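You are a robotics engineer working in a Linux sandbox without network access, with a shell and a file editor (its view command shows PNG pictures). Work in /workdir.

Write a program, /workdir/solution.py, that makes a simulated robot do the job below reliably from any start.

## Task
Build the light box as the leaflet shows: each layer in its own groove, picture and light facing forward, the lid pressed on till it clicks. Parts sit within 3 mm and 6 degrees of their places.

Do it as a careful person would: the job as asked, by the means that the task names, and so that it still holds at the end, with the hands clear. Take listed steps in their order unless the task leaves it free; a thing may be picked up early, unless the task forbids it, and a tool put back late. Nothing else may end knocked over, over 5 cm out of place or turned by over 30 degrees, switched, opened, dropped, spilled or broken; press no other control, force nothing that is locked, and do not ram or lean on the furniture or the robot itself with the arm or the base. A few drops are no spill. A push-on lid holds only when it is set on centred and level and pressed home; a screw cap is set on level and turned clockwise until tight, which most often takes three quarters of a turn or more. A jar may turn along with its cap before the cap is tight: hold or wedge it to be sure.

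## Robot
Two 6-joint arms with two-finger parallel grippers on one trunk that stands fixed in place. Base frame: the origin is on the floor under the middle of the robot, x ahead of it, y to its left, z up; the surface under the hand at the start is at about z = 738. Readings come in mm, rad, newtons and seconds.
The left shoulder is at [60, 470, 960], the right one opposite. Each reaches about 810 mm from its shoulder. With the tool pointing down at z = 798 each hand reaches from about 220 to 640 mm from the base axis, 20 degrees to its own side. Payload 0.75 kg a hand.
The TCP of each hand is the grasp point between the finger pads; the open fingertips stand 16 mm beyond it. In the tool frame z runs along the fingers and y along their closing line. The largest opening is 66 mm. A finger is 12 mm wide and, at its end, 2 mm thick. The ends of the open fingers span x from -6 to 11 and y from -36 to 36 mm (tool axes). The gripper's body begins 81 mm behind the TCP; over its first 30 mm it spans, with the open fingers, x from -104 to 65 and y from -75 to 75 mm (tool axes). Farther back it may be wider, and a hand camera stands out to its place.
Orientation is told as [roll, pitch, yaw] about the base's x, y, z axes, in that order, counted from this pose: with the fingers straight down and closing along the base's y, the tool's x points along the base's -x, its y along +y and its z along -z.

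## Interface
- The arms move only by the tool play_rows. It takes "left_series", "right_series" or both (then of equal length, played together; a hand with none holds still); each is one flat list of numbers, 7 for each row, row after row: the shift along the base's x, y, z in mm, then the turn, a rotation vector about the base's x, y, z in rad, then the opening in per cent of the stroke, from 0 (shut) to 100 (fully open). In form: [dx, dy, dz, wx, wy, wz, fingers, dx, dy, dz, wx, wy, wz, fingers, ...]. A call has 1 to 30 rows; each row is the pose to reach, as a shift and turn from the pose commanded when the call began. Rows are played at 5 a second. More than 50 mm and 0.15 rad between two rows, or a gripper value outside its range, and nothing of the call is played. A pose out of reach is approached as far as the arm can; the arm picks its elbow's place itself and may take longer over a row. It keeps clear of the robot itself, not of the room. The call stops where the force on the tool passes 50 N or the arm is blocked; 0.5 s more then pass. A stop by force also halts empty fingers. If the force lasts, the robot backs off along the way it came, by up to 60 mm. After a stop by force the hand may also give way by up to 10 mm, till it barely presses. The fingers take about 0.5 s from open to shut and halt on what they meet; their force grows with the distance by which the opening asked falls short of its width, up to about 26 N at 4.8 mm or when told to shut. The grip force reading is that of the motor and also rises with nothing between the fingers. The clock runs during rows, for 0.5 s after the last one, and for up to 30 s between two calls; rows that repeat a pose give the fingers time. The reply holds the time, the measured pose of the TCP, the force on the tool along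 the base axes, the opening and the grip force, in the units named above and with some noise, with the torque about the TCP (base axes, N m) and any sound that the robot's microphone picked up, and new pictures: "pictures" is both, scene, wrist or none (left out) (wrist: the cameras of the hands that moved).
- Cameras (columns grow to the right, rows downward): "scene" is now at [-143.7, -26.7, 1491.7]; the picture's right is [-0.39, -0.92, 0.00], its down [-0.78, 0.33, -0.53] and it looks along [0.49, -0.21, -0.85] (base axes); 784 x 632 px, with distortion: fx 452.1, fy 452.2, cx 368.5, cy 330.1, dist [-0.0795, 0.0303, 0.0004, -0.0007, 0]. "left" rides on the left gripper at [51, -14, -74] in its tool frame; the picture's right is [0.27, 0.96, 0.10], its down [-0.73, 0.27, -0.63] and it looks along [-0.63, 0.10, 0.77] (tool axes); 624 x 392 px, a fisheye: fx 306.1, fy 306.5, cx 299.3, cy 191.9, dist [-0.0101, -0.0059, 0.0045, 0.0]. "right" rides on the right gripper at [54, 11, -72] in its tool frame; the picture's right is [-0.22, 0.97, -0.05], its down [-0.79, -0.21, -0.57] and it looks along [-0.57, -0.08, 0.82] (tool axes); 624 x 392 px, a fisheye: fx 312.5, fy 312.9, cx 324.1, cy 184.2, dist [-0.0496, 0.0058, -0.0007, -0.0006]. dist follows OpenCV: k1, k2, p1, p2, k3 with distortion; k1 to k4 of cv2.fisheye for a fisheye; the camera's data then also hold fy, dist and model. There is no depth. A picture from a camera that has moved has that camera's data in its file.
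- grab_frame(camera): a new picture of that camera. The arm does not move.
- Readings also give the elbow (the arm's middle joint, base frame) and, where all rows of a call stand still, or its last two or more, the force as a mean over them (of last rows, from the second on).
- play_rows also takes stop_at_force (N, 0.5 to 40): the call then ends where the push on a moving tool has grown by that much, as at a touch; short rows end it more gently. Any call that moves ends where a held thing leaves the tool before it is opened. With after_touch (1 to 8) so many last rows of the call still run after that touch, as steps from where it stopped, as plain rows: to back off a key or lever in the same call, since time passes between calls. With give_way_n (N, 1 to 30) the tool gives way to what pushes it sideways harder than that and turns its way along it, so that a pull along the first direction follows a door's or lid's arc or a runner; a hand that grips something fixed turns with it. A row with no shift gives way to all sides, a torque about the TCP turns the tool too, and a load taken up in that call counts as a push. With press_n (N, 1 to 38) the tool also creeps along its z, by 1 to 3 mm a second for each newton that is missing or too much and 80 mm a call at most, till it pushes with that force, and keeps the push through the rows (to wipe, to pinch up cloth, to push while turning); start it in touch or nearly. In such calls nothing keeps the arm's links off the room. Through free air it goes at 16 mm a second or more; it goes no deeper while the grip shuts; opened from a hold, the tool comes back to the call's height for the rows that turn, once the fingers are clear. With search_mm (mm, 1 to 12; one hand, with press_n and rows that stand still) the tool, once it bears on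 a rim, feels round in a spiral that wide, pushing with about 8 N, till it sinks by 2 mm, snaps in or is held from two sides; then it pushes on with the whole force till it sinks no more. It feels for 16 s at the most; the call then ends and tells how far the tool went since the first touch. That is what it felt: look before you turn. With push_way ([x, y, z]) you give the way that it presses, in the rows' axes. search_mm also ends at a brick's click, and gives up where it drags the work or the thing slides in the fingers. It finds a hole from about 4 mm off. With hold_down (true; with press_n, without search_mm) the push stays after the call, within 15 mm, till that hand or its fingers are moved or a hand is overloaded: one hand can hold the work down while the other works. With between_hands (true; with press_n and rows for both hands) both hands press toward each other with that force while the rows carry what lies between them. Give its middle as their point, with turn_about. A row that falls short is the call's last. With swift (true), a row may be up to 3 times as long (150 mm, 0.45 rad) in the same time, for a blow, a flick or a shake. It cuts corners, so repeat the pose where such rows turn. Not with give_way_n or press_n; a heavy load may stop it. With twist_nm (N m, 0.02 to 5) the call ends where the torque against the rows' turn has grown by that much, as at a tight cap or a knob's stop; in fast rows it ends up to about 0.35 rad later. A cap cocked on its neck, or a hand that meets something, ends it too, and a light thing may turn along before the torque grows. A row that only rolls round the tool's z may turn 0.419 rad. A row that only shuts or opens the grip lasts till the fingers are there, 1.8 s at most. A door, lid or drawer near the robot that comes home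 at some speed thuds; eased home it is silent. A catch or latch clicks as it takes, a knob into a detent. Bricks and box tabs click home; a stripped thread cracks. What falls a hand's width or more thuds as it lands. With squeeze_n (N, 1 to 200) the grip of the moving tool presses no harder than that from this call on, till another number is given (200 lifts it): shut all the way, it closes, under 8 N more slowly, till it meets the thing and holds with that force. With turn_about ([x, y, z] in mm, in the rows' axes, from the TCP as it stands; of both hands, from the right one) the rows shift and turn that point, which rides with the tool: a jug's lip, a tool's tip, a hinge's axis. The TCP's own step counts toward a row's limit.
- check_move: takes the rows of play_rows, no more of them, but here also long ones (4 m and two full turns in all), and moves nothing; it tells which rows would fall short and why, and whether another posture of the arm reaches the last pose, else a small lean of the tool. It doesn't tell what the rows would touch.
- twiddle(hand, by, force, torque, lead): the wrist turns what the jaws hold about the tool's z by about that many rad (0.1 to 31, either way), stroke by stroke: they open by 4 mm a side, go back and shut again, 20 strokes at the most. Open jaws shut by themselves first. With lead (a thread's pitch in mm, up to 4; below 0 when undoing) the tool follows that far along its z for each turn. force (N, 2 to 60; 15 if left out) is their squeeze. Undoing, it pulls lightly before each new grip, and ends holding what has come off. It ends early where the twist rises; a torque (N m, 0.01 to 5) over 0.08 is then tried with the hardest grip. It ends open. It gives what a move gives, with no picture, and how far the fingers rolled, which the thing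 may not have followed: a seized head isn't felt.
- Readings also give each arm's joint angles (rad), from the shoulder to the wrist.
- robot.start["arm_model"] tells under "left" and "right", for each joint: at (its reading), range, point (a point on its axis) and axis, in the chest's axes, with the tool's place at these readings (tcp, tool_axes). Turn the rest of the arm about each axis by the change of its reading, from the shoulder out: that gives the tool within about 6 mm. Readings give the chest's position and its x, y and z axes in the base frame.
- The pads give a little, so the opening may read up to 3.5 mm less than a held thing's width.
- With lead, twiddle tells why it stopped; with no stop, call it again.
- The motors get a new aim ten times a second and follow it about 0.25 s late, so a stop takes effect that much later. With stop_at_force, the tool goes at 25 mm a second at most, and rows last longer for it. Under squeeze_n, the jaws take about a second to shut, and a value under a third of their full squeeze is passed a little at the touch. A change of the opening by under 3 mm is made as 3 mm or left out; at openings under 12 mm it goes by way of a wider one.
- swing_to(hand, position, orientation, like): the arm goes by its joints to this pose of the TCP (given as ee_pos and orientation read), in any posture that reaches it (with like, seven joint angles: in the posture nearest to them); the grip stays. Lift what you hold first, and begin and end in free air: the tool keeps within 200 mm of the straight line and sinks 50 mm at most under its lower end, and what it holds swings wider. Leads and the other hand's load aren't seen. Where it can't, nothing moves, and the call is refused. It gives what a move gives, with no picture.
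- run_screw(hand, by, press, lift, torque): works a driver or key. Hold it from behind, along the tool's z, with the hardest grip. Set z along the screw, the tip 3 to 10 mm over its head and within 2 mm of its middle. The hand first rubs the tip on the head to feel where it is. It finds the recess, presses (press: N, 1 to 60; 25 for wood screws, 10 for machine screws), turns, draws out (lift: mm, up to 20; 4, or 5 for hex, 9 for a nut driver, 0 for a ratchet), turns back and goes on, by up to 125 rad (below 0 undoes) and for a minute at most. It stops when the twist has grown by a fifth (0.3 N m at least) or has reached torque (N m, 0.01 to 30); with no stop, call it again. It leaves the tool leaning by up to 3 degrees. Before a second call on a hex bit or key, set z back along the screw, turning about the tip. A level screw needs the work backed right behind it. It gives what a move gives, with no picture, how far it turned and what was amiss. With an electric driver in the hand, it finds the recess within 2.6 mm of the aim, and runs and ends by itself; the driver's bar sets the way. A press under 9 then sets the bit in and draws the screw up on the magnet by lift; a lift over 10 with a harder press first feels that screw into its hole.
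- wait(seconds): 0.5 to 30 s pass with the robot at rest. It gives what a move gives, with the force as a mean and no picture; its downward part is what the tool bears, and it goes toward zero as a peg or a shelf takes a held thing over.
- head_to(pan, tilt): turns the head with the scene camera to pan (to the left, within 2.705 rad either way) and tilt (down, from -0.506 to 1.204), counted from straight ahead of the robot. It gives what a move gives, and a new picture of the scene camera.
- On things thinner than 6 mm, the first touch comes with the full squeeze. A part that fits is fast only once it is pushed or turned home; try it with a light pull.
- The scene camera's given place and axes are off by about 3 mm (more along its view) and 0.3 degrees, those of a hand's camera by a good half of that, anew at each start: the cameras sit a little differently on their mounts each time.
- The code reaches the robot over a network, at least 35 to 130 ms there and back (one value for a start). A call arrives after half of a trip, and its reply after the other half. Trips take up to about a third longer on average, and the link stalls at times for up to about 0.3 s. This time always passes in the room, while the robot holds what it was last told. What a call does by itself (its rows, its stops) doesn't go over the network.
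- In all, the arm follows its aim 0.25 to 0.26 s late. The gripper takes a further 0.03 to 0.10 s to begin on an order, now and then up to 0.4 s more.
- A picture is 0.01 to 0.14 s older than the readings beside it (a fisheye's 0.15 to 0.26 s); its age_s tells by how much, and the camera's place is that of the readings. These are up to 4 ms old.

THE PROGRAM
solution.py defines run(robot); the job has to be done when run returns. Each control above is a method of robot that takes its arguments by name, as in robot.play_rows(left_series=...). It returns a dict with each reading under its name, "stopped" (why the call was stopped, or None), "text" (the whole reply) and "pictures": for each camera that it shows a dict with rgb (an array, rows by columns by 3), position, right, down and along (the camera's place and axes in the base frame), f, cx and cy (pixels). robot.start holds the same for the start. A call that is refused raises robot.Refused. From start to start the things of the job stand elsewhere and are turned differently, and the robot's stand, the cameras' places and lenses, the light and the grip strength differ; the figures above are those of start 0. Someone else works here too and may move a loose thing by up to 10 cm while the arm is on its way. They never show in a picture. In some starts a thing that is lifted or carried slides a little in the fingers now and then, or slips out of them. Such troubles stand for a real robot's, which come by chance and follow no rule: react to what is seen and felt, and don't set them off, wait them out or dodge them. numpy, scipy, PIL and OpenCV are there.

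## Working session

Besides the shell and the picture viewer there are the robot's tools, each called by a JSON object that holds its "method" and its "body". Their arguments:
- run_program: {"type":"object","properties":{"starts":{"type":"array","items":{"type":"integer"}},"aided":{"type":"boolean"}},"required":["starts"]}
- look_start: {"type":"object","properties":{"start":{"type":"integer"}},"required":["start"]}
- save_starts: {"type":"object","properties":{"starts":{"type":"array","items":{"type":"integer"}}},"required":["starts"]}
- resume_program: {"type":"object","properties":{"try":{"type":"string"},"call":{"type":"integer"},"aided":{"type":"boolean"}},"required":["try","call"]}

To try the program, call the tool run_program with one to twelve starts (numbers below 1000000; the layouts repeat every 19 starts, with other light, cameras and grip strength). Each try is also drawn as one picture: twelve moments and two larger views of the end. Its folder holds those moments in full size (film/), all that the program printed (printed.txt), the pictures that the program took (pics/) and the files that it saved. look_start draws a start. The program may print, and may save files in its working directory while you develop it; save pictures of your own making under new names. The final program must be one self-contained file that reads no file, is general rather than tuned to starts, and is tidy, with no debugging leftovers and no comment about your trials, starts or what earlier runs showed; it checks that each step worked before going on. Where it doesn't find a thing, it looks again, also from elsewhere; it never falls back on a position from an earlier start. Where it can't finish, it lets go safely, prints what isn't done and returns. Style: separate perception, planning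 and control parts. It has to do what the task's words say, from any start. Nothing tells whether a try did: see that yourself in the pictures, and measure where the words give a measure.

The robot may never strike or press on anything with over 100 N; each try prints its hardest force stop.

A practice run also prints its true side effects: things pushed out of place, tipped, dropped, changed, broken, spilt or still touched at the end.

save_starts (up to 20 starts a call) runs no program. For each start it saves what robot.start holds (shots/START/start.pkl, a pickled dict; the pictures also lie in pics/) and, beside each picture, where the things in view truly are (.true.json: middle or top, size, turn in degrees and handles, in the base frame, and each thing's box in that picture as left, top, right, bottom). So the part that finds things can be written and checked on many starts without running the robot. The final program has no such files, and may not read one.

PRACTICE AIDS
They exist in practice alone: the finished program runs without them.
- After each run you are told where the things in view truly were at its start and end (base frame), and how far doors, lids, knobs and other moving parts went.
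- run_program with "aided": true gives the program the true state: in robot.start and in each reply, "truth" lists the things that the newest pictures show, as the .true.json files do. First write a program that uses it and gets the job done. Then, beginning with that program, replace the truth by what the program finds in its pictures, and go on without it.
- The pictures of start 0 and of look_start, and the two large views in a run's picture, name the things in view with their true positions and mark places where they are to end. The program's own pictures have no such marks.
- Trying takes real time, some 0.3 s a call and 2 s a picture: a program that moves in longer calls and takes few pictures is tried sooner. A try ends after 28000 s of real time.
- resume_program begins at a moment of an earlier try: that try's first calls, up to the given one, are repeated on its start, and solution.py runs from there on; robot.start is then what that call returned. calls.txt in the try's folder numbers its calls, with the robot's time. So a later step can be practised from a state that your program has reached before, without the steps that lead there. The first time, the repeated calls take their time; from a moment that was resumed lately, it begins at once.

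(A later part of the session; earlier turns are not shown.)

```bash
cd /workdir && cat src/f_planning.py
```

```text
# ======================================================================== planning

Grasp = namedtuple("Grasp", "pose way cost")
Step = namedtuple("Step", "arm grasp slant place")
HOVER, RELEASE = 22.0, 13.0


def gap(a, b):
    return (cdist(a[:, :3], b[:, :3]) - a[:, 3:] - b[:, 3]).min()


def leaning(lean, camera):
    """Tool axes with the fingers closing along x and the hand leaning toward y; `camera` (1 or -1) picks its side."""
    along = -np.array([0, np.sin(lean), np.cos(lean)])
    return np.column_stack([np.cross(camera * X, along), camera * X, along])


def layer_grasps(scale):
    """Ways to pinch the border of a layer; `way` leads from the part to the hand."""
    half, top = LAYER_HALF * scale, LAYER_HEIGHT * scale
    options = [((0, y, top), Z, 0, 0.3 + abs(y) / 100) for y in (-45, -22, 0, 22, 45)]
    for s in (-1, 1):
        options += [((0, s * y, top), Z, s * lean, ((lean - 28) / 40) ** 2 + (y / 70) ** 2)
                    for y in (0, 25, 48) for lean in (10, 20, 30, 40, 48, 56)]
        options += [((0, s * half, z), s * Y, s * lean, 0.8) for z in (0.5 * top, top - 18) for lean in (55, 72, 90)]
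        options += [((0, s * 30, 0), -Z, s * lean, 0.4) for lean in (135, 160)]
    grasps = []
    for (spot, way, lean, cost), camera in itertools.product(options, (1, -1)):
        R = leaning(lean * DEG, camera)
        depth = FINGERTIP * -(way @ R[:, 2]) - 12.5
        grasps.append(Grasp(pose(R, spot + way * depth), way, cost + max(0.0, -way @ R[:, 0])))
    return grasps


def lid_grasps(scale):
    grasps = []
    for turn, lean, camera in grid(np.arange(0, 360, 15), (0, 15, 28, 37), (1, -1)):
        R = rz(turn * DEG) @ leaning(lean * DEG, camera)
        height = LID_HEIGHT * scale + 3.5 + FINGERTIP * np.cos(lean * DEG) + 4 * np.sin(lean * DEG)
        spot = Z * height - R[:, 2] * (1, 1, 0) * 9
        grasps.append(Grasp(pose(R, spot), Z, ((lean - 10) / 40) ** 2 + max(0.0, -R[2, 0])))
    return grasps


def grasping(place, grasp, slant=0.0, back=0.0):
    """The tool pose for a grasp, drawn back along its way. A slant about a layer's top edge adds to the reach."""
    pivot = apply(grasp.pose, FINGERTIP * Z) + 5.5 * grasp.way
    return place @ pose(ry(slant), pivot + back * grasp.way) @ pose(p=-pivot) @ grasp.pose


class Room:
    """Boxes that the arms keep clear of."""

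    FAR = 3000.0

    def __init__(self, kit, arms, without=()):
        far = self.FAR
        boxes = [(T, *(extent(name) * kit.scale)) for name, T in kit.things(without)]
        boxes += [(kit.case, (x, -far, -far), (far, far, z)) for x, z in ((-far, 0), (140, 60), (168, 150), (190, 285))]
        boxes.append((np.eye(4), (-far, -far, -far), (140, far, 860)))
        boxes += [(pose(rz(turn), arm.kin.shoulder), (-98, -60, -far), (98, 60, -60))
                  for arm in arms for turn in (0, 60 * DEG, 120 * DEG)]
        self.back = np.array([inv(box[0]) for box in boxes])
        self.low, self.high = (np.array([box[k] for box in boxes], float)[:, None] for k in (1, 2))

    def clearance(self, balls):
        points = balls[:, :3] @ self.back[:, :3, :3].transpose(0, 2, 1) + self.back[:, None, :3, 3]
        return (norm(points - np.clip(points, self.low, self.high)) - balls[:, 3]).min()


class Planner:
    """Chooses grasps, handovers, viewpoints and ways through free air."""

    def __init__(self, arms, kit):
        self.arms, self.kit = arms, kit

    def other(self, arm):
        return self.arms[arm is self.arms[0]]

    def balls(self, arm, q, width=None, loaded=True):
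        """Balls that cover an arm, its hand and what it holds."""
        elbow, wrist, T = arm.kin.links(q)
        shares = np.linspace(0, 1, 7)[:, None]
        limbs = np.vstack([elbow + (wrist - elbow) * shares, elbow + (arm.kin.shoulder - elbow) * shares[1:4]])
        balls = [np.column_stack([limbs, np.full(len(limbs), 42.0)]),
                 moved(T, hand_balls(arm.width if width is None else width))]
        if loaded and arm.held:
            balls.append(moved(T @ arm.grip, part_balls(arm.held, self.kit.scale)))
        return np.vstack(balls)

    def strain(self, arm, poses, room, margin, balls):
        """The cost of taking up these poses: infinite where one is out of reach or too near to something."""
        cost = 0.0
        for T in poses:
            q = arm.joints_for(T)
            if q is None or room.clearance(moved(T, balls)) < margin:
                return np.inf
            limit = min((q - arm.kin.low).min(), (arm.kin.high - q).min(), q[4] - 0.22)
            cost = max(cost, 0.8 * ramp(arm.kin.spare(arm.kin.forward(q)), 35, 0) + 0.8 * ramp(limit, 0.25, 0))
        return cost

    def pick_cost(self, arm, grasp, place, room, slants):
        for slant in slants:
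            poses = [grasping(place, grasp, slant, back) for back in (0, 35)]
            cost = self.strain(arm, poses + [shift(z=30) @ poses[0]], room, 7, hand_balls(30))
            if cost < np.inf:
                return cost + 7 * abs(slant) + 22 * slant ** 2, slant
        return np.inf, 0.0

    def place_cost(self, arm, grasp, groove, room):
        if grasp.way[2] < 1:
            return np.inf
        top = (CASE_HEIGHT - CASE_FLOOR) * self.kit.scale + HOVER
        poses = [grasping(self.kit.seat(groove, height), grasp) for height in (top, RELEASE)]
        return 1.5 * self.strain(arm, poses, room, 7, HAND_BALLS) + grasp.cost

    def meeting(self, giver, given, taker, taken, room):
        """Where to hold a layer so that the other hand can take it, or None."""
        if min(gap(moved(given.pose, hand_balls(30)), moved(grasping(np.eye(4), taken, back=back), hand_balls(30)))
               for back in (0, 50)) < 22:
            return None
        if gap(moved(grasping(np.eye(4), given, back=50), hand_balls(30)), moved(taken.pose, hand_balls(30))) < 22:
            return None
        left, right = (given, taken) if giver.side == "left" else (taken, given)
        wrists = [apply(grasp.pose, (0, 0, -200)) for grasp in (left, right)]
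        across, middle = unit(wrists[0] - wrists[1]), (left.pose[:3, 3] + right.pose[:3, 3]) / 2
        up = np.cross(X, across)
        up *= np.sign(up @ (wrists[0] - middle) + 1e-6)
        R = np.array([np.cross(across, up), across, up])
        for x, height, turn in ((330, 290, 0), (330, 290, 20), (330, 290, -20), (400, 330, 0), (260, 330, 0)):
            place = pose(rx(turn * DEG) @ R, (x, 0, self.kit.case[2, 3] + height)) @ pose(p=-middle)
            if all(self.strain(arm, [grasping(place, grasp, back=back) for back in (0, 50)], room, 25, HAND_BALLS) < 0.5
                   for arm, grasp in ((giver, given), (taker, taken))):
                return place
        return None

    def layer_steps(self, name, groove, holder=None):
        """The cheapest chain of grasps that brings a layer to its groove: a pick, then handovers."""
        kit, grasps = self.kit, layer_grasps(self.kit.scale)
        room = Room(kit, self.arms, [name, *kit.seated])
        order, queue, closed = itertools.count(), [], set()
        slants = [0.0] + [s * a * DEG for a in (4, 8, 12, 17, 22, 27, 32, 37) for s in (1, -1)]
        if holder:
            grasp = Grasp(inv(holder.grip), holder.way, 0.0)
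            queue.append((0.0, next(order), [Step(holder, grasp, 0.0, holder.pose() @ holder.grip)], False))
        else:
            for arm, grasp in itertools.product(self.arms, [grasp for grasp in grasps if grasp.way[2] >= 0]):
                cost, slant = self.pick_cost(arm, grasp, kit.loose[name], room, slants if grasp.way[2] else [0.0])
                heapq.heappush(queue, (cost + grasp.cost, next(order), [Step(arm, grasp, slant, kit.loose[name])], False))
        while queue and queue[0][0] < np.inf:
            cost, _, steps, complete = heapq.heappop(queue)
            if complete:
                return steps
            arm, grasp, _, place = steps[-1]
            if (arm, id(grasp)) in closed:
                continue
            if place is None:
                place = self.meeting(steps[-2].arm, steps[-2].grasp, arm, grasp, room)
                if place is None:
                    continue
                steps = steps[:-1] + [Step(arm, grasp, 0.0, place)]
            closed.add((arm, id(grasp)))
            heapq.heappush(queue, (cost + self.place_cost(arm, grasp, groove, room), next(order), steps, True))
            for taken in grasps:
                step = Step(self.other(arm), taken, 0.0, None)
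                heapq.heappush(queue, (cost + 2.5 + taken.cost, next(order), steps + [step], False))
        raise Trouble("no hand can bring it to the case")

    def lid_step(self, holder=None):
        """The grasp for the lid, and its seat, which it fits either way round."""
        kit = self.kit
        room, best = Room(kit, self.arms, ["lid"]), (np.inf, None, None)
        if holder:
            place, options = holder.pose() @ holder.grip, [(holder, Grasp(inv(holder.grip), Z, 0.0))]
        else:
            place, options = kit.loose["lid"], itertools.product(self.arms, lid_grasps(kit.scale))
        for arm, grasp in options:
            pick = 0.0 if holder else self.pick_cost(arm, grasp, place, room, [0.0])[0] + grasp.cost
            for turn in (0, np.pi) if pick < best[0] else ():
                seat = kit.seat(None) @ pose(rz(turn))
                cost = pick + 1.5 * self.strain(arm, [grasping(seat, grasp, back=b) for b in (-10, 40)], room, 7, HAND_BALLS)
                cost += 0.3 * norm(twist(inv(seat) @ place)[:3])
                if cost < best[0]:
                    best = cost, Step(arm, grasp, 0.0, place), seat
        if best[1] is None:
            raise Trouble("no hand can bring it to the case")
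        return best[1:]

    def viewpoint(self, arm, options, target, others):
        """The first of the (tool axes, distance, angle over the fingertips) from which a hand can see a target."""
        room, eye = Room(self.kit, self.arms), arm.mount[:3, 3]
        for R, distance, over in options:
            T = pose(R, target - R @ (eye + ry(over) @ unit(-eye) * distance))
            if self.strain(arm, [T], room, 28, hand_balls(STROKE)) < 0.6:
                q = arm.joints_for(T)
                if all(gap(self.balls(arm, q, STROKE), balls) > 45 for balls in others):
                    return q
        return None

    def watchpost(self, arm, others, round_by=40):
        """Joints with which a hand sees the case and what is held over it."""
        side, case = np.sign(arm.kin.shoulder[1]), self.kit.case
        axes = rot(np.cross(unit(-arm.mount[:3, 3]), Z) * 1.06)
        choices = grid(np.arange(10, 81, 10), (26, 35, 45), (330, 370, 420), (-50, -25, 0, 25, 50))
        choices = choices[np.argsort(norm((choices - (round_by, 35, 330, 0)) / (15, 10, 50, 30)))]
        options = ((case[:3, :3] @ rz(-side * about * DEG) @ ry(down * DEG) @ rx(roll * DEG)
                    @ np.column_stack([Z, -Y, X]) @ axes, distance, 0.0) for about, down, distance, roll in choices)
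        q = self.viewpoint(arm, options, apply(case, (0, 0, 72)), others)
        if q is None:
            raise Trouble("there is no place to watch the case from")
        return q

    def lookout(self, step, name, others):
        """Joints with which a hand sees the face of a layer that it is to take, or None."""
        arm, place = step.arm, step.place
        R = grasping(place, step.grasp, step.slant)[:3, :3]
        normal = place[:3, 0] * np.sign(place[:3, 0] @ (place[:3, 3] - arm.kin.shoulder))
        axis = unit(np.cross(R @ -arm.mount[:3, 3], normal))
        choices = grid((25, 38, 52), np.arange(-80, 81, 20), (230, 280))
        choices = choices[np.argsort(norm((choices - (38, 0, 230)) / (15, 25, 60)))]
        options = ((rot(normal * pitch * DEG) @ rot(axis * swing * DEG) @ R, distance, 12 * DEG)
                   for swing, pitch, distance in choices)
        return self.viewpoint(arm, options, apply(place, extent(name).mean(0)), others)

    def route(self, arm, goal):
        """Waypoints in joint space that lead clear of everything to a goal, or None."""
        room, other = Room(self.kit, self.arms), self.other(arm)
        beside = self.balls(other, other.q)

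        def clearance(q):
            balls = self.balls(arm, q)
            return min(room.clearance(balls), gap(balls, beside) - 12)

        ends = [(arm.kin.forward(q)[:3, 3], clearance(q) - 3) for q in (arm.q, goal)]

        def clear(a, b):
            for q in np.linspace(a, b, 3 + int(np.abs((b - a) * (3, 3, 2, 1, 1, 0.7)).max() / 0.09))[1:]:
                spot = arm.kin.forward(q)[:3, 3]
                if clearance(q) < min([28] + [least + 0.15 * norm(spot - end) for end, least in ends]):
                    return False
            return True

        if gap(self.balls(arm, goal), beside) < 15:
            return None
        if clear(arm.q, goal):
            return [goal]
        random = np.random.default_rng(0)
        raised = [[q] + [arm.kin.inverse(shift(*offset) @ arm.kin.forward(q)) for offset in
                         [(0, 0, 50), (-40, 0, 110)] + list(random.normal((-30, 0, 70), 70, (14, 3)))]
                  for q in (arm.q, goal)]
        outward = [q for q in raised[0] + [arm.home] if arm.kin.allows(q, 0) and clear(arm.q, q)]
        inward = [q for q in raised[1] + [arm.home] if arm.kin.allows(q, 0) and clear(q, goal)]
        pairs = sorted(itertools.product(outward, inward),
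                       key=lambda pair: norm(np.diff([arm.q, *pair, goal], axis=0)).sum())
        return next(([a, b, goal] for a, b in pairs if clear(a, b)), None)
```

```bash
cd /workdir && cat src/g_control.py src/h_job.py
```

```text
# ======================================================================== control

class Lag:
    """How far the joints rest from their aim: they sag under the arm's weight, and stick, the more so under load.

    A Kalman filter learns these amounts, together with the error in the pose that the arm is reckoned to aim at.
    """

    AMOUNTS = np.array([[0, 18.7, 7.5, 9, 2.8, 0], [2.3, 10, 4.6, 2.2, 3.7, 2.1], [0, 8.7, 2.6, 0, 0, 0]]) * 1e-3
    SPREADS = np.array([[0, 3, 2, 3, 3, 1], [1, 2.5, 1.5, 1, 1, 1], [0, 2, 1.5, 1, 1, 0]]) * 1e-3
    JITTER = np.diag([0.002] * 3 + [0.6] * 3) ** 2
    RIPPLE = np.array([1, 2, 2, 2, 2, 2]) * 1e-3

    def __init__(self, kin):
        self.kin, self.amounts = kin, self.AMOUNTS.ravel()
        self.doubt = block_diag(9 * self.JITTER, np.diag(self.SPREADS.ravel() ** 2))

    def factors(self, q, direction):
        load = self.kin.load(q)
        return np.hstack([np.diag(load), -np.diag(direction), -np.diag(direction * np.abs(load))])

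    def at(self, q, direction=np.zeros(6)):
        return self.factors(q, direction) @ self.amounts

    def lose_aim(self):
        self.doubt = block_diag(9 * self.JITTER, self.doubt[6:, 6:])

    def learn(self, aim, q, direction):
        """Takes in where the joints came to rest, and gives the corrected aim."""
        axes, points, T = self.kin.screws(aim)
        to_joints = np.linalg.inv(np.hstack([axes, np.cross(axes, T[:3, 3] - points)]).T)
        H = np.hstack([to_joints, self.factors(q, direction)])
        noise = to_joints @ self.JITTER @ to_joints.T + np.diag(self.RIPPLE ** 2 + (direction == 0))
        self.doubt[:6, :6] += 0.05 * self.JITTER
        gain = self.doubt @ H.T @ np.linalg.inv(H @ self.doubt @ H.T + noise)
        change = gain @ (q - aim - self.at(q, direction))
        self.amounts, self.doubt = self.amounts + change[6:], self.doubt - gain @ H @ self.doubt
        return self.kin.inverse(pose(rot(change[:3]) @ T[:3, :3], T[:3, 3] + change[3:6]))


class Arm:
    """Moves one arm. The commands lead the wanted joint angles by the joints' lag."""

    LEAST_MOVE = np.array([1, 1.5, 1.5, 2, 2, 2]) * 1e-3

    def __init__(self, robot, side):
        self.robot, self.side = robot, side
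        self.kin = Kinematics(robot.start, side)
        self.error, self.lag = ReadingError(self.kin), Lag(self.kin)
        self.note(robot.start)
        self.mount = inv(self.read) @ View(robot.start["pictures"][side]).told
        self.home = self.kin.inverse(pose(FINGERS_DOWN, self.kin.shoulder * (1, 1.25, 1) + (220, 0, 90)))
        self.aim = self.q - self.lag.at(self.q)
        self.opening, self.still = 100.0, True
        self.held = self.grip = self.way = None

    def note(self, reply):
        R = Rotation.from_euler("xyz", reply[self.side + "_orientation"]).as_matrix()
        self.read = pose(R @ FINGERS_DOWN, reply[self.side + "_ee_pos"])
        self.q = self.kin.inverse(self.read)
        self.width = reply[self.side + "_grip_width"]
        self.force = np.array(reply[self.side + "_wrist_force"])
        self.text = reply["text"]

    def rest(self):
        if not self.still:
            self.note(self.robot.wait(seconds=0.5))
            self.still = True

    def pose(self):
        return self.read @ self.error.mean(self.q)

    def reading_for(self, T):
        return T @ inv(self.error.mean(self.kin.inverse(T)))

    def joints_for(self, T):
        """Joints that truly bring the tool to a pose, or None."""
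        if self.kin.spare(T) < -20:
            return None
        T = self.reading_for(T)
        q = self.kin.inverse(T)
        return q if self.kin.spare(T) > 9 and self.kin.allows(q) else None

    def command(self, aims, **options):
        """Plays a row for each aim. Tells whether all were played in full."""
        origin, rows = self.kin.forward(self.aim), []
        for T in map(self.kin.forward, aims):
            rows += [*(T[:3, 3] - origin[:3, 3]), *rotvec(T[:3, :3] @ origin[:3, :3].T), self.opening]
        reply = self.robot.play_rows(**{self.side + "_series": [float(value) for value in rows]}, **options)
        self.note(reply)
        self.aim, self.still = aims[-1], False
        complete = not reply["stopped"] and "out of reach" not in self.text
        if not complete or "press_n" in options:
            self.aim = self.q - self.lag.at(self.q)
            self.lag.lose_aim()
        return complete

    def play(self, path, opening=None, free=True, **options):
        """Follows a path of joint angles; `free` says that nothing is touched. Tells whether it got to the end."""
        self.opening = self.opening if opening is None else opening
        for first in range(0, len(path), 30):
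            q, direction, aims = self.q, np.zeros(6), [self.aim]
            for want in path[first:first + 30]:
                moving = np.abs(want - q) > self.LEAST_MOVE
                direction, q = np.where(moving, np.sign(want - q), direction), np.where(moving, want, q)
                aims.append(np.where(direction != 0, want - self.lag.at(want, direction), self.aim))
            if not self.command(aims[1:], **options):
                return False
        if free:
            self.rest()
            self.aim = self.lag.learn(self.aim, self.q, direction)
        return True

    def ease(self):
        """Stops pushing or pulling."""
        self.command([self.q - self.lag.at(self.q)] * 2)

    def swing(self, waypoints, opening=None):
        """Moves through waypoints by the joints, starting and ending gently."""
        points = np.array([self.q, *waypoints])
        fine = np.vstack([np.linspace(a, b, 20, endpoint=False) for a, b in zip(points, points[1:])] + [points[-1:]])
        poses = [self.kin.forward(q) for q in fine]
        steps = np.array([twist(inv(a) @ b) for a, b in zip(poses, poses[1:])])
        effort = np.max([norm(steps[:, :3]) / 0.105, norm(steps[:, 3:]) / 30,
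                         np.abs(np.diff(fine, axis=0)).max(1) / 0.16], 0)
        along = np.r_[0, np.cumsum(effort + 1e-9)]
        pace = np.r_[0.25, 0.6, np.ones(max(0, int(along[-1] - 0.7))), 0.6, 0.25]
        marks = np.cumsum(pace) / pace.sum() * along[-1]
        return self.play(np.column_stack([np.interp(marks, along, joint) for joint in fine.T]), opening)

    def slide(self, T, opening=None, stride=12.0, **options):
        """Moves the tool straight to a pose, or as near to it as the arm stretches."""
        goal = self.reading_for(T)
        way = twist(inv(self.read) @ goal)
        count = int(np.clip(np.ceil(max(norm(way[3:]) / stride, norm(way[:3]) / 0.07)), 2, 30))
        path = []
        for share in np.arange(1, count + 1) / count:
            step = blend(self.read, goal, share)
            step[:3, 3] -= unit(self.kin.to_wrist(step)) * max(0.0, 4 - self.kin.spare(step))
            path.append(np.clip(self.kin.inverse(step), self.kin.low + 0.02, self.kin.high - 0.02))
        if np.abs(np.diff([self.q, *path], axis=0)).max() > 1.0:
            raise Trouble("the wrist is at its end")
        return self.play(path, opening, **options)

    def feel(self, T, force):
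        """Slides to a pose and stops at a touch. Tells whether it got there.

        Friction in the joints of a stretched arm reads like a touch, so it goes on while it still makes way.
        """
        force += 14 * ramp(self.kin.spare(T), 90, 15)
        left = np.inf
        for extra in (0, 4, 4, 4, 4):
            arrived = self.slide(T, stride=4.5, stop_at_force=float(force + extra), free=False)
            before, left = left, norm(self.pose()[:3, 3] - T[:3, 3])
            if left < (5 if arrived else 3.5) or left > before - 2:
                break
        return left < 7

    def fingers(self, opening, **options):
        self.opening = opening
        self.command([self.aim] * 3, **options)

    def carry(self, place, **options):
        """Moves the held part straight to a place."""
        return self.slide(place @ inv(self.grip), **options)


# ======================================================================== the job

class Job:
    def __init__(self, robot):
        self.robot, self.kit = robot, Kit()
        self.arms = [Arm(robot, "left"), Arm(robot, "right")]
        self.eyes, self.plan = Eyes(robot, self.arms, self.kit), Planner(self.arms, self.kit)
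        self.order = ["panel", *PICTURES, "pane"]

    # ---- moving about

    def travel(self, arm, goal, opening=None):
        """Brings an arm to a goal through free air; the other one makes way if it has to."""
        if goal is None:
            raise Trouble("a place is out of reach")
        route, other = self.plan.route(arm, goal), self.plan.other(arm)
        if route is None and not other.held and goal is not arm.home:
            self.travel(other, other.home)
            route = self.plan.route(arm, goal)
        if route is None:
            raise Trouble("there is no free way for the %s arm" % arm.side)
        if not arm.swing(route, opening) and norm(arm.q - goal) > 0.1:
            self.check_hold(arm)
            raise Trouble("the %s arm was stopped on its way" % arm.side)

    def make_room(self, arm, poses):
        other = self.plan.other(arm)
        beside = self.plan.balls(other, other.q)
        if any(gap(self.plan.balls(arm, arm.kin.inverse(T), STROKE), beside) < 70 for T in poses):
            self.travel(other, other.home)

    def watch(self, watcher, holder, poses, round_by=40):
        others = [self.plan.balls(holder, holder.kin.inverse(T)) for T in poses]
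        self.travel(watcher, self.plan.watchpost(watcher, others, round_by), 100)

    def check_hold(self, arm):
        if arm.held and arm.width < 0.4:
            arm.held = None
            raise Trouble("it has slipped out of the fingers")

    # ---- finding things

    def search(self, find, what):
        """Tries the overview, then new ones with the head turned elsewhere."""
        middle = np.array([470.0, -80.0, BOARD_LEVEL]) if self.kit.case is None else self.kit.case[:3, 3]
        for aside in (None, 0, 250, -250):
            if aside is not None:
                self.eyes.look_around(middle + Y * aside)
            if self.eyes.overview and find():
                return
        raise Trouble("the %s is not to be seen" % what)

    def survey(self):
        kit, eyes = self.kit, self.eyes
        for arm in self.arms:
            arm.swing([arm.home])
        self.search(eyes.find_case, "case")
        for name in self.order + ["lid"]:
            eyes.find_part(name)
        for round_by in (45, 30, 60):
            for arm in self.arms:
                self.watch(arm, self.plan.other(arm), [self.plan.other(arm).read], round_by)
            if eyes.calibrate():
                break
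        for name in self.order + ["lid"]:
            eyes.find_part(name)
        kit.holders = [upright(kit.loose[name]) for name in self.order if name in kit.loose]

    def find_again(self, name):
        for arm in self.arms:
            self.travel(arm, arm.home, 100)
        self.eyes.overview = None
        self.search(self.eyes.find_case, "case")
        for other in self.kit.loose:
            self.eyes.find_part(other)
        self.search(lambda: self.eyes.find_part(name), name)

    # ---- taking a part

    def take(self, step, name, giver=None):
        """Looks at a part from aslant and from close by, and shuts the fingers on it."""
        arm, grasp, slant, place = step
        other = self.plan.other(arm)
        spread = np.array([4 * DEG, 1.5 * DEG, 1.5 * DEG, 4, 5, 5] if giver else [0.5 * DEG, 2 * DEG, 3 * DEG, 5, 4, 2])
        earlier = []
        lookout = None if name == "lid" else self.plan.lookout(step, name, [self.plan.balls(other, other.q)])
        if lookout is not None:
            self.travel(arm, lookout, 100)
            place, glance = self.eyes.sight(arm, name, place, spread)
            earlier = [glance]
        if place is not None:
            self.note_place(name, place, giver)
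            goals = (arm.joints_for(grasping(place, grasp, slant, back)) for back in (65, 50, 35))
            self.travel(arm, next((q for q in goals if q is not None), None), 100)
            place, _ = self.eyes.sight(arm, name, place, spread, earlier)
        if place is None:
            raise Trouble("it is not where it was")
        self.note_place(name, place, giver)
        if not giver and tilt(place) < 6 * DEG:
            place = upright(place)
        opening = 70 if name == "lid" else 42 + 40 * abs(slant)
        arm.slide(grasping(place, grasp, slant, 24), opening)
        if not arm.feel(grasping(place, grasp, slant), 10):
            arm.slide(grasping(place, grasp, slant, 40))
            raise Trouble("the fingers met something")
        arm.fingers(0)
        thickness = (2 * KNOB_RADIUS if name == "lid" else THICKNESS[name]) * self.kit.scale
        if not max(0.4, thickness - 4) < arm.width < thickness + 3 + 25 * abs(slant):
            arm.fingers(opening)
            arm.slide(grasping(place, grasp, slant, 40))
            raise Trouble("the fingers missed it")
        arm.held, arm.way = name, grasp.way
        arm.grip = inv(grasp.pose)

    def note_place(self, name, place, giver):
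        if giver:
            giver.grip = inv(giver.pose()) @ place
        else:
            self.kit.loose[name] = place

    def draw_out(self, arm, normal):
        """Lifts the held part clear of its holder. Where it binds, it eases off and tries farther out or in."""
        start, height = arm.pose(), 0.0
        outward = normal * np.sign(normal @ arm.kin.to_wrist(start))
        for aside in (0.7, 3, -2, 5.5, -4.5):
            over = pose(p=aside * outward) @ start
            if aside != 0.7:
                arm.slide(shift(z=height) @ over, free=False)
            before = -np.inf
            while height > before + 5:
                arm.slide(shift(z=height + 14) @ over, stride=4, free=False)
                self.check_hold(arm)
                before, height = height, arm.pose()[2, 3] - start[2, 3]
                DEBUG("drawn", aside, arm.pose()[:3, 3] - start[:3, 3], arm.force, arm.width)
                if height > HOLDER_HEIGHT + 6:
                    return start
            arm.ease()
        self.let_go(arm, 45)
        raise Trouble("it binds in its holder")

    def pick(self, step, name):
        arm = step.arm
        at = grasping(step.place, step.grasp, step.slant)
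        self.make_room(arm, [at, shift(z=130) @ at, shift(-90, 0, 70) @ at])
        self.take(step, name)
        start = self.draw_out(arm, self.kit.loose.pop(name)[:3, 0])
        arm.slide(shift(z=150 if name == "lid" else 125) @ start, stride=20)
        self.check_hold(arm)

    def hand_over(self, step, name):
        taker = step.arm
        giver = self.plan.other(taker)
        self.travel(giver, giver.joints_for(step.place @ inv(giver.grip)))
        self.check_hold(giver)
        self.take(step._replace(place=giver.pose() @ giver.grip), name, giver)
        away = (giver.pose() @ giver.grip)[:3, :3] @ giver.way
        giver.fingers(45)
        giver.held = None
        giver.slide(pose(p=45 * away) @ giver.pose() @ shift(z=-15))
        taker.still = False
        taker.rest()
        self.check_hold(taker)

    # ---- putting it in

    def measure(self, arm):
        place = self.eyes.gauge(arm, self.plan.other(arm))
        self.check_hold(arm)
        if place is None:
            raise Trouble("it is not seen in the hand")
        return place

    def present(self, arm, hover, lowest):
        """Brings the held part over the case, with the other hand watching."""
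        poses = [T @ inv(arm.grip) for T in (hover, lowest)]
        self.travel(arm, arm.joints_for(poses[0]))
        self.check_hold(arm)
        self.watch(self.plan.other(arm), arm, poses)
        self.measure(arm)

    def let_go(self, arm, opening):
        arm.fingers(opening)
        arm.held = None
        arm.slide(shift(z=30) @ arm.pose(), free=False)
        arm.slide(shift(z=35) @ arm.pose(), 100)

    def thread(self, arm, seat, rim, depth):
        """Lines the held part up over the rim of its seat and leads it in, until its lower corners are seen inside."""
        low, high = extent(arm.held) * self.kit.scale
        feet = corners(low, high * (1, 1, 0))

        def miss(height):
            off = inv(seat @ shift(z=height)) @ self.measure(arm)
            DEBUG("miss", round(height), tw(off))
            return np.abs(apply(off, feet) - feet).max(0)

        self.present(arm, seat @ shift(z=rim + HOVER), seat @ shift(z=min(rim, RELEASE)))
        for _ in range(8):
            arm.carry(seat @ shift(z=rim + 6), stride=6)
            if np.any(miss(rim + 6) > (1.8, 2.8, 4.5)):
                arm.carry(seat @ shift(z=rim + 14), stride=6)
                continue
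            arm.feel(seat @ shift(z=rim - depth) @ inv(arm.grip), 7)
            if np.all(miss(rim - depth) < (3, 3.5, 1 + 0.4 * depth)):
                return
            arm.slide(shift(z=14 + depth) @ arm.pose(), stride=6, free=False)
            self.measure(arm)
        raise Trouble("it does not go into its seat")

    def fit_layer(self, name):
        kit, groove = self.kit, self.order.index(name)
        steps = self.plan.layer_steps(name, groove, self.holder())
        DEBUG("plan", name, steps)
        if not self.holder():
            self.pick(steps[0], name)
        for step in steps[1:]:
            self.hand_over(step, name)
        arm = steps[-1].arm
        self.thread(arm, kit.seat(groove), (CASE_HEIGHT - CASE_FLOOR) * kit.scale, 16)
        arm.feel(kit.seat(groove, RELEASE) @ inv(arm.grip), 12)
        DEBUG("release", tw(inv(kit.seat(groove)) @ arm.pose() @ arm.grip))
        self.let_go(arm, 20)
        kit.seated[name] = groove
        off = self.eyes.inspect(name, kit.seat(groove))
        DEBUG("seated", name, None if off is None else tw(off))

    def fit_lid(self, name):
        kit = self.kit
        step, seat = self.plan.lid_step(self.holder())
        DEBUG("plan", "lid", [step])
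        arm = step.arm
        if not arm.held:
            self.pick(step, name)
        self.thread(arm, seat, LID_SKIRT * kit.scale, 7)
        for force in (14, 24, 36):
            arm.command([arm.aim] * 10, press_n=force, push_way=[0, 0, -1])
            DEBUG("pressed", force, arm.force)
            if "snap" in arm.text or "click" in arm.text:
                break
        self.let_go(arm, 75)
        kit.seated[name] = None
        off = self.eyes.inspect(name, seat)
        DEBUG("seated", name, None if off is None else tw(off))

    # ---- the whole

    def holder(self):
        return next((arm for arm in self.arms if arm.held), None)

    def fit(self, name):
        """Puts one part in its place; after a mishap it looks round anew and tries again."""
        for attempt in range(4):
            try:
                if not self.holder() and (attempt or name not in self.kit.loose):
                    self.find_again(name)
                return self.fit_lid(name) if name == "lid" else self.fit_layer(name)
            except (Trouble, self.robot.Refused) as trouble:
                reason = trouble
                DEBUG("TROUBLE", name, trouble)
        raise Trouble("%s: %s" % (name, reason))

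    def build(self):
        try:
            self.survey()
            for name in self.order + ["lid"]:
                self.fit(name)
            for arm in self.arms:
                self.travel(arm, arm.home)
            print("The light box is built.")
        except (Trouble, self.robot.Refused) as trouble:
            print("Not done:", ", ".join(name for name in self.order + ["lid"] if name not in self.kit.seated),
                  "(%s)" % trouble)


def run(robot):
    Job(robot).build()
```

```bash
cd /workdir && cat src/c_vision.py src/d_survey.py src/z_dev.py
```

```text
# ======================================================================== perception: pictures and colours

def sample(image, px):
    """Bilinear values of an image at an array of pixels."""
    flat = np.clip(px, -1e4, 1e4).reshape(-1, 2)
    padded = np.zeros((len(flat) // 2048 + 1, 2048, 2), np.float32)
    padded.reshape(-1, 2)[:len(flat)] = flat
    values = cv2.remap(image, padded, None, cv2.INTER_LINEAR, borderMode=cv2.BORDER_REPLICATE)
    return values.reshape((-1,) + image.shape[2:])[:len(flat)].reshape(px.shape[:-1] + image.shape[2:])


def ramp(value, zero, one):
    return np.clip((value - zero) / (one - zero), 0, 1)


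class View:
    """A picture with its lens. `colour` is balanced so that the room's light grey reads 1."""

    def __init__(self, picture):
        self.height, self.width = picture["rgb"].shape[:2]
        self.focal = np.array([picture["f"], picture.get("fy", picture["f"])])
        self.centre = np.array([picture["cx"], picture["cy"]])
        self.dist = np.array(picture.get("dist", np.zeros(5)), float)
        self.fisheye = picture.get("model") == "fisheye"
        axes = np.column_stack([picture["right"], picture["down"], picture["along"]])
        self.told = pose(Rotation.from_matrix(axes).as_matrix(), picture["position"])
        colour = cv2.GaussianBlur(picture["rgb"].astype(np.float32), (0, 0), 0.6)
        self.colour = colour / self.light_grey(colour[::4, ::4].reshape(-1, 3) + 1)
        self.grey = self.colour.mean(2)

    @staticmethod
    def light_grey(pixels):
        level = pixels.min(1)
        pixels = pixels[level > 0.6 * np.percentile(level, 95)]
        grey = np.median(pixels[pixels.min(1) >= np.median(pixels.min(1))], 0)
        for _ in range(2):
            tint = np.ptp(np.log(pixels / grey), axis=1)
            grey = np.median(pixels[tint <= max(0.1, np.percentile(tint, 20))], 0)
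        return grey

    def bend(self, angle):
        k, a = self.dist, np.minimum(angle * angle, 1.7)
        return 1 + a * (k[0] + a * (k[1] + a * (k[2] + a * k[3])))

    def project(self, points):
        """Pixels of points given in the camera's axes."""
        x, y, z = np.moveaxis(points, -1, 0)
        if self.fisheye:
            r = np.maximum(np.hypot(x, y), 1e-9)
            angle = np.arctan2(r, z)
            gain = angle * self.bend(angle) / r
            a, b = x * gain, y * gain
        else:
            k = self.dist
            x, y = x / np.maximum(z, 1e-3), y / np.maximum(z, 1e-3)
            r = np.minimum(x * x + y * y, 3.0)
            gain = 1 + r * (k[0] + r * (k[1] + r * k[4]))
            a = x * gain + 2 * k[2] * x * y + k[3] * (r + 2 * x * x)
            b = y * gain + 2 * k[3] * x * y + k[2] * (r + 2 * y * y)
        return np.stack([a, b], -1) * self.focal + self.centre

    def pixels(self, points):
        """Pixels of points in the base frame, by the camera's place as told."""
        return self.project(apply(inv(self.told), points))

    def inside(self, px, margin=3):
        within = np.all((px > margin) & (px < np.array([self.width, self.height]) - 1 - margin), -1)
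        return within & (norm(px - self.centre) < 0.48 * self.width) if self.fisheye else within


HUES = {"night": (226, 18, 0.22), "hill": (275, 24, 0.16), "fir": (148, 35, 0.2), "stag": (44, 16, 0.34),
        "panel": (50, 20, 0.14), "brass": (42, 16, 0.4), "wood": (36, 18, 0.16)}


def likeness(look, colour):
    """How much balanced colours look like a material, from 0 to 1."""
    r, g, b = np.moveaxis(colour, -1, 0)
    level = (r + g + b) / 3
    cos, sin = r - (g + b) / 2, (g - b) * 0.866
    tint = np.hypot(cos, sin) / (np.maximum(np.maximum(r, g), b) + 0.05)
    if look in HUES:
        hue, width, least = HUES[look]
        off = np.abs((np.arctan2(sin, cos) / DEG - hue + 180) % 360 - 180)
        return ramp(off, 1.5 * width, 0.8 * width) * ramp(tint, 0.6 * least, 1.3 * least)
    if look == "dark":
        return ramp(level, 0.7, 0.5) * ramp(tint, 0.35, 0.2)
    return ramp(level, 0.35, 0.7) * ramp(tint, 0.4, 0.25)


def edge_merit(look, inside, outside):
    """How well the colours on the two sides of an edge suit it."""
    rise = inside.mean(-1) - outside.mean(-1)
    if look == "crease":
        return np.ones_like(rise)
    if look == "brighter":
        return 1.0 * (rise > 0)
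    if look == "darker":
        return (rise < 0) * (0.3 + 0.7 * ramp(inside.mean(-1), 0.9, 0.6))
    if look == "dark":
        return likeness(look, inside) * np.where(rise < 0, 1.0, 0.6)
    if look in PICTURES + ("brass",):
        own = likeness(look, inside) * (1 - 0.7 * likeness(look, outside))
        return own if look == "brass" else np.maximum(own, 0.1 + 0.25 * likeness("pale", inside))
    return 0.25 + 0.75 * likeness("pale", inside)


# ======================================================================== perception: fitting shapes to edges

class Frame:
    """A pose, parent @ T @ tail, that a fit may adjust between T and tail.

    `spread` holds the standard deviations of turn, shift and scale there, or is a square root of their covariance.
    """

    def __init__(self, T, spread=(), parent=None, tail=np.eye(4)):
        self.parent, self.tail = parent, tail
        self.reset(T, spread)

    def reset(self, T, spread):
        self.T, spread = T, np.array(spread, float)
        spread = np.diag(spread)[:, spread > 0] if spread.ndim == 1 else spread
        self.basis = np.vstack([spread, np.zeros((7 - len(spread), spread.shape[1]))])
        self.x = np.zeros(spread.shape[1])
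        self.covariance = self.basis @ self.basis.T

    def local(self):
        return self.T @ untwist(self.basis @ self.x) @ self.tail

    def world(self):
        return self.local() if self.parent is None else self.parent.world() @ self.local()

    def growth(self):
        return 1 + self.basis[6] @ self.x


Body = namedtuple("Body", "shape frame scale")
Shot = namedtuple("Shot", "view frame")
Match = namedtuple("Match", "share count")


def placing(body):
    return body.frame.world() @ np.diag([body.scale * body.frame.growth()] * 3 + [1.0])


def hidden(bodies, eye, points):
    """Which points have one of the bodies between them and the eye."""
    blocked = np.zeros(len(points), bool)
    points = points + 0.7 * unit(eye - points)
    for body in bodies:
        back = np.linalg.inv(placing(body))
        start = apply(back, points)
        way = apply(back, eye) - start
        for planes in body.shape.solids:
            height, rate = start @ planes[:, :3].T + planes[:, 3] + 0.15, way @ planes[:, :3].T + 1e-9
            cut = -height / rate
            blocked |= np.where(rate < 0, cut, 0).max(1, initial=0) < np.where(rate > 0, cut, 1).min(1, initial=1)
    return blocked


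class Trace:
    """The edge points of a body that a shot shows, with their pixels and outward directions."""

    def __init__(self, shot, body, screens):
        self.shot, self.body = shot, body
        shape, view = body.shape, shot.view
        eye, place = shot.frame.world()[:3, 3], placing(body)
        to_eye = unit(apply(np.linalg.inv(place), eye) - shape.point)
        index = np.flatnonzero(((shape.face * to_eye).sum(1) > 0) & ((shape.beyond * to_eye).sum(1) < shape.limit))
        points = shape.point[index]
        px = self.pixels(points)
        step = (self.pixels(points + 0.1 * shape.step[index]) - px) * 10
        normal = unit(step[:, ::-1] * [-1, 1])
        inward = ((self.pixels(points + 0.1 * shape.inward[index]) - px) * normal).sum(1) * 10
        keep = view.inside(px) & (np.abs(inward) * shape.span[index] > 2.8)
        keep[keep] = ~hidden(screens, eye, apply(place, points[keep]))
        self.points, self.px, self.look = points[keep], px[keep], shape.look[index][keep]
        self.normal = -(normal * np.sign(inward)[:, None])[keep]
        self.weight = (shape.weight[index] * np.minimum(1, norm(step) / 2.5))[keep]

    def pixels(self, points):
        return self.shot.view.project(apply(inv(self.shot.frame.world()) @ placing(self.body), points))

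    def offsets(self):
        """How far the points have moved outward since the trace was made."""
        return ((self.pixels(self.points) - self.px) * self.normal).sum(1)

    def peaks(self, reach, count):
        """Outward offsets and merits of the best edges in the picture near each point."""
        along = np.arange(-reach - 2.5, reach + 2.6, 0.5)
        line = self.px[:, None] + self.normal[:, None] * along[:, None]
        side = (self.normal[:, ::-1] * [-1, 1])[:, None]
        profile = sum(sample(self.shot.view.colour, line + k * side) for k in (-1, 0, 1)) / 3
        slope = norm(profile[:, 2:] - profile[:, :-2])[:, 3:-3]
        before, middle, after = slope[:, :-2], slope[:, 1:-1], slope[:, 2:]
        inside, outside = profile[:, 2:-8], profile[:, 9:-1]
        merit = (middle > before) & (middle >= after)
        merit = merit * middle ** 2 / (middle ** 2 + (0.03 + 0.035 * profile[:, 5:-5].mean(-1)) ** 2)
        for look in set(self.look):
            rows = self.look == look
            merit[rows] *= edge_merit(look, inside[rows], outside[rows])
        merit *= (middle / (ndimage.maximum_filter1d(middle, 11, axis=1) + 1e-6)) ** 0.5
        offset = along[5:-5] + 0.25 * (before - after) / np.minimum(before - 2 * middle + after, -1e-6)
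        best = np.argsort(-merit, 1)[:, :count]
        return np.take_along_axis(offset, best, 1), np.take_along_axis(merit, best, 1)

    def match(self):
        """The share of the visible edge that lies on an edge of the picture, and how much is visible."""
        if not len(self.px):
            return Match(0.0, 0.0)
        offset, merit = self.peaks(2, 2)
        hit = (ramp(merit, 0.1, 0.4) * ramp(np.abs(offset), 1.3, 0.7)).max(1)
        return Match(hit @ self.weight / self.weight.sum(), self.weight.sum())


class Fit:
    """Adjusts frames until the edges of the bodies lie on the edges in the shots."""

    def __init__(self, shots, bodies, frames, screens=()):
        self.shots, self.bodies, self.frames = shots, bodies, frames
        self.screens = list(bodies) + list(screens)
        self.cuts = np.cumsum([len(frame.x) for frame in frames])[:-1]

    def get(self):
        return np.concatenate([frame.x for frame in self.frames])

    def put(self, x):
        for frame, part in zip(self.frames, np.split(x, self.cuts)):
            frame.x = part

    def traces(self):
        return [Trace(shot, body, self.screens) for shot in self.shots for body in self.bodies]

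    def jacobian(self, measure):
        x, rest, columns = self.get(), measure(), []
        for step in np.eye(len(x)) * 1e-3:
            self.put(x + step)
            columns.append((measure() - rest) / 1e-3)
        self.put(x)
        return np.stack(columns, -1)

    def sweep(self, reach):
        """Wide search: slides and turns the edge pattern over the first shot, by up to `reach` pixels."""
        trace = self.traces()[0]
        if len(trace.px) < 10:
            return self
        view = trace.shot.view
        level = np.log(view.grey + 0.1)
        slope = np.dstack([ndimage.gaussian_filter(level, 1.4, order) for order in ((0, 1), (1, 0))])
        slope /= norm(slope)[..., None] + 0.04
        some = slice(None, None, max(1, len(trace.px) // 130))
        sign = np.where(trace.look == "brighter", -1, 1) * trace.weight
        middle = trace.px.mean(0)
        slides = grid(*[np.arange(-reach, reach + 1, 2)] * 2)
        spread, best, target = trace.px - middle, -np.inf, trace.px
        steps = np.arange(-(reach // 16), reach // 16 + 1)
        for turn, zoom in grid(steps * 1.6 * DEG, 1 + steps[np.abs(steps) < 3] * 0.028):
            pattern = middle + zoom * spread @ rz(turn)[:2, :2].T
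            px = pattern[some] + slides[:, None]
            score = (np.einsum("spk,pk->sp", sample(slope, px), trace.normal[some]) * view.inside(px)) @ sign[some]
            if score.max() > best:
                best, target = score.max(), pattern + slides[score.argmax()]
        for _ in range(3):
            J = self.jacobian(lambda: trace.pixels(trace.points).ravel()) / 8
            x, miss = self.get(), (target - trace.pixels(trace.points)).ravel() / 8
            self.put(x + np.linalg.solve(J.T @ J + np.eye(len(x)), J.T @ miss - x))
        return self

    def climb(self, reach, guesses=1, finest=0.7):
        """Lets guesses from the frames' spreads settle on edges within `reach` pixels, and keeps the best."""
        traces = [trace for trace in self.traces() if len(trace.px)]
        if not traces:
            return self
        J = self.jacobian(lambda: np.concatenate([trace.offsets() for trace in traces]))
        found = [trace.peaks(reach, 2 + int(reach) // 6) for trace in traces]
        offset, merit = (np.concatenate(part).astype(np.float32) for part in zip(*found))
        merit *= np.concatenate([trace.weight for trace in traces])[:, None]
        start, size = self.get(), J.shape[1]
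        outer = (J[:, :, None] * J[:, None, :]).reshape(len(J), -1)
        room = np.linalg.cholesky(np.linalg.inv(np.eye(size) + J.T @ J / len(J) / (0.6 * reach) ** 2))
        x = start + np.random.default_rng(0).normal(size=(guesses, size)) @ room.T * (np.arange(guesses) > 0)[:, None]
        for width in np.geomspace(max(finest, min(0.6 * reach, 4.0)), finest, 9):
            miss = offset - ((x - start) @ J.T).astype(np.float32)[..., None]
            pull = merit * np.exp(-0.5 * np.minimum((miss / np.float32(width)) ** 2, 60))
            best = np.argsort(0.5 * (x * x).sum(1) - pull.max(2).sum(1))[:max(1, int(0.6 * len(x)))]
            x, miss, pull = x[best], miss[best], pull[best]
            weight = pull.max(2) / max(width, 1.0) ** 2
            miss = (pull ** 2 * miss).sum(2) / ((pull ** 2).sum(2) + 1e-20)
            stiffness = (weight @ outer).reshape(-1, size, size) + np.eye(size)
            x = x + np.linalg.solve(stiffness, ((weight * miss) @ J - x)[..., None])[..., 0]
        self.put(x[0])
        doubt = np.linalg.inv(stiffness[0])
        for frame, rows in zip(self.frames, np.split(np.arange(size), self.cuts)):
            frame.covariance = frame.basis @ doubt[np.ix_(rows, rows)] @ frame.basis.T
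        return self

    def settle(self, reach=4):
        if reach > 8:
            self.climb(reach, 600, 1.3)
        return self.climb(min(reach, 7), 150).climb(3).climb(2)

    def match(self):
        shares, counts = np.array([trace.match() for trace in self.traces()]).T
        return Match(shares @ counts / max(counts.sum(), 1e-9), counts.sum())

    def solve(self, reach, good, tries=5, slide=0):
        """Settles from one guess after another until a good share of the edges match, and keeps the best."""
        start, random, best = self.get(), np.random.default_rng(0), None
        for attempt in range(tries):
            self.put(start + min(attempt, 1) * random.normal(size=len(start)))
            if slide:
                self.sweep(slide)
            match = self.settle(reach).match()
            score = match.count * (match.share - 0.3) - 0.5 * self.get() @ self.get()
            if best is None or score > best[0]:
                best = score, self.get(), match
            if best[2].share > good:
                break
        self.put(best[1])
        return self.climb(2).match()


# ======================================================================== perception: finding things from afar

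def spots(x, y, z):
    return grid(*(np.atleast_1d(axis) for axis in (x, y, z)))


def signature(name):
    """What a thing looks like from the front: (look, points, weight), with weights under 0 where the look ends."""
    across, upward = np.linspace(-56, 56, 7), np.linspace(25, 85, 4)
    face = spots(0, across, upward + 5)
    around = np.vstack([spots(0, across, 112), spots(0, (-76, 76), upward)])
    if name == "case":
        return [("dark", spots(38, (-50, 0, 50), (30, 65, 100)), 0.3), ("dark", spots((-30, 10), (-30, 30), 9), 0.2),
                ("wood", spots(np.linspace(-38, 30, 7), (-66, 66), CASE_HEIGHT), 0.3),
                ("wood", spots(-42, (-65, 65), (20, 50, 80, 105)), 0.2),
                ("dark", spots(-54, across, 0), -0.3), ("dark", spots(53, across, CASE_HEIGHT), -0.15),
                ("dark", spots((-40, 40), (-95, 95), 60), -0.2)]
    if name == "lid":
        ring = lambda x, y, z: np.vstack([spots((-x, x), across, z), spots((-30, 0, 30), (-y, y), z)])
        return [("dark", ring(39, 71, LID_HEIGHT), 0.6), ("dark", ring(58, 90, 6), -0.6),
                ("brass", spots((-4, 4), (-4, 4), 25), 0.4)]
    if name == "panel back":
        rim = np.vstack([spots(0, (-38, 38), (26, 36, 46)), spots(0, (-20, 0, 20), 60)])
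        return [("dark", spots(0, (-21, 0, 21), (29, 43)), 0.5), ("pale", rim, 0.25), ("dark", rim, -0.3),
                ("pale", spots(0, across, (70, 90)), 0.15), ("ridge", spots(0, across, 101), 0.1),
                ("dark", face[face[:, 2] > 60], -0.8)]
    if name == "pane":
        return [("glass", face, 0.6), ("glass", around, -0.6), ("ridge", spots(0, across, 100), 0.4)]
    if name in ("night", "panel"):
        return [(name, face, 1.0), (name, around, -1.0)]
    bars = np.vstack([spots(0, across, 95), spots(0, (-62, 62), upward)])
    return [(name, bars, 1.0), (name, around, -0.6), (name, spots(0, across[1:-1], 78), -0.5)]


LEAST_SCORE = {"panel": 0.8, "pane": 0.45, "lid": 0.7}


class Floorplan:
    """Slides the signature of a thing over the level of the board in one picture."""

    CELL, RIM = 3.0, 40

    def __init__(self, shot, level, low, high):
        self.shot, self.level, self.planes, self.maps = shot, level, {}, {}
        axes = [np.arange(a - self.CELL * self.RIM, b + self.CELL * self.RIM, self.CELL) for a, b in zip(low, high)]
        self.cells = grid(*axes, [0]).reshape(len(axes[0]), -1, 3)
        self.middle = tuple(slice(len(axis) // 3, 2 * len(axis) // 3) for axis in axes)

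    def map(self, look):
        view = self.shot.view
        if look not in self.maps:
            if look == "ridge":
                lower = cv2.morphologyEx(view.grey, cv2.MORPH_OPEN, np.ones((7, 1), np.uint8))
                found = cv2.dilate(ramp(view.grey / (lower + 0.02), 1.03, 1.12), np.ones((2, 1), np.uint8))
            elif look == "blue":
                found = view.colour @ (-2, 1, 1) / (view.grey + 0.05)
            elif look == "glass":
                board = np.median(self.plane("blue", 0)[self.middle][self.plane("pale", 0)[self.middle] > 0.9])
                found = ramp(self.map("blue") - board, 0.02, 0.1) * self.map("pale")
            else:
                found = likeness(look, view.colour)
            self.maps[look] = found.astype(np.float32)
        return self.maps[look]

    def plane(self, look, height):
        if (look, height) not in self.planes:
            px = self.shot.view.project(apply(inv(self.shot.frame.world()), self.cells + Z * (self.level + height)))
            self.planes[look, height] = sample(self.map(look), px) * self.shot.view.inside(px)
        return self.planes[look, height]

    def find(self, name, headings, scale=1.0):
        """The best score, 1 at the most, and the pose that has it."""
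        rim, (rows, columns) = self.RIM, self.cells.shape[:2]
        best = -np.inf, None
        for turn in headings:
            score = np.zeros((rows - 2 * rim, columns - 2 * rim), np.float32)
            for look, points, weight in signature(name):
                for x, y, z in scale * points @ rz(turn).T:
                    i, j = int(round(x / self.CELL)), int(round(y / self.CELL))
                    plane = self.plane(look, round(z))
                    score += np.float32(weight / len(points)) * plane[rim + i:rows - rim + i, rim + j:columns - rim + j]
            score = cv2.GaussianBlur(score, (0, 0), 0.7)
            if score.max() > best[0]:
                i, j = np.unravel_index(score.argmax(), score.shape)
                best = score.max(), pose(rz(turn), self.cells[rim + i, rim + j] + Z * self.level)
        return best




# ---------------------------------------------------------------- DEV ONLY
import pickle, traceback, time as _time
np.set_printoptions(precision=1, suppress=True, linewidth=200)
LOG = []
def tw(T):
    t = twist(T); return np.r_[t[:3] / DEG, t[3:]]
def desc(st):
    g = st.grasp.pose; lean = np.arctan2(-g[1, 2], -g[2, 2]) / DEG
    return f"{st.arm.side[0].upper()}(y{g[1,3]:.0f} z{g[2,3]:.0f} l{lean:.0f}{'^' if st.grasp.way@g[:3,0]>=0 else 'v'}{' s%.0f'%(st.slant/DEG) if st.slant else ''})"
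import sys
def _fix_aim(name, kw):
    if name == 'play_rows':
        v = sys._getframe(2).f_locals; arm = v['self']; row = np.reshape(kw[arm.side + '_series'], (-1, 7))[-1]
        arm.aim = arm.kin.inverse(pose(rot(row[3:6]) @ v['origin'][:3, :3], v['origin'][:3, 3] + row[:3]))
_NOTES = []
def DEBUG(*a):
    a = [''.join(desc(s) for s in x) if isinstance(x, list) and x and isinstance(x[0], Step) else x for x in a]
    _NOTES.append(f"#{len(LOG) - 1} " + ' '.join(str(x) for x in a))
class _Spy:
    def __init__(s, robot):
        s._old = pickle.load(open(RESUME[0], 'rb'))[:RESUME[1] + 1] if RESUME and robot.start['time'] > 0 else []
        s._r = robot; s.start = s._old[0][2] if s._old else robot.start; s.Refused = robot.Refused; LOG.append(('start', {}, s.start))
    def __getattr__(s, name):
        def call(**kw):
            while len(LOG) < len(s._old) and s._old[len(LOG)][0] == 'wait' != name: LOG.append(s._old[len(LOG)])
            if len(LOG) < len(s._old):
                if name == 'wait' != s._old[len(LOG)][0]: return next(l[2] for l in LOG[::-1] if 'time' in l[2])
                n, k, r = s._old[len(LOG)]
                assert n == name and ('left_series' in k) == ('left_series' in kw), ('diverged', len(LOG), n, name)
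                _fix_aim(n, k); LOG.append((n, k, r)); _NOTES.clear(); return r
            r = getattr(s._r, name)(**kw); LOG.append((name, kw, r))
            x = [l for l in r['text'].split('\n') if l.strip() and not l.startswith(('left_', 'right_', 'chest', 'head', 'time', 'right joints allow', 'left joints allow', 'taken'))]
            if x and name != 'check_move': DEBUG(name, ' '.join(x)[:230])
            return r
        return call
_run = run
def run(robot):
    t0 = _time.time(); c0 = _time.process_time()
    try: _run(_Spy(robot))
    except Exception: print(traceback.format_exc()[-700:])
    finally:
        pickle.dump(LOG, open('log.pkl', 'wb'))
        open('notes.txt', 'w').write('\n'.join(_NOTES) + '\n')
        print('calls', len(LOG), 'pics', sum(l[0] == 'grab_frame' for l in LOG), 'real', round(_time.time() - t0), 'cpu', round(_time.process_time() - c0))
```

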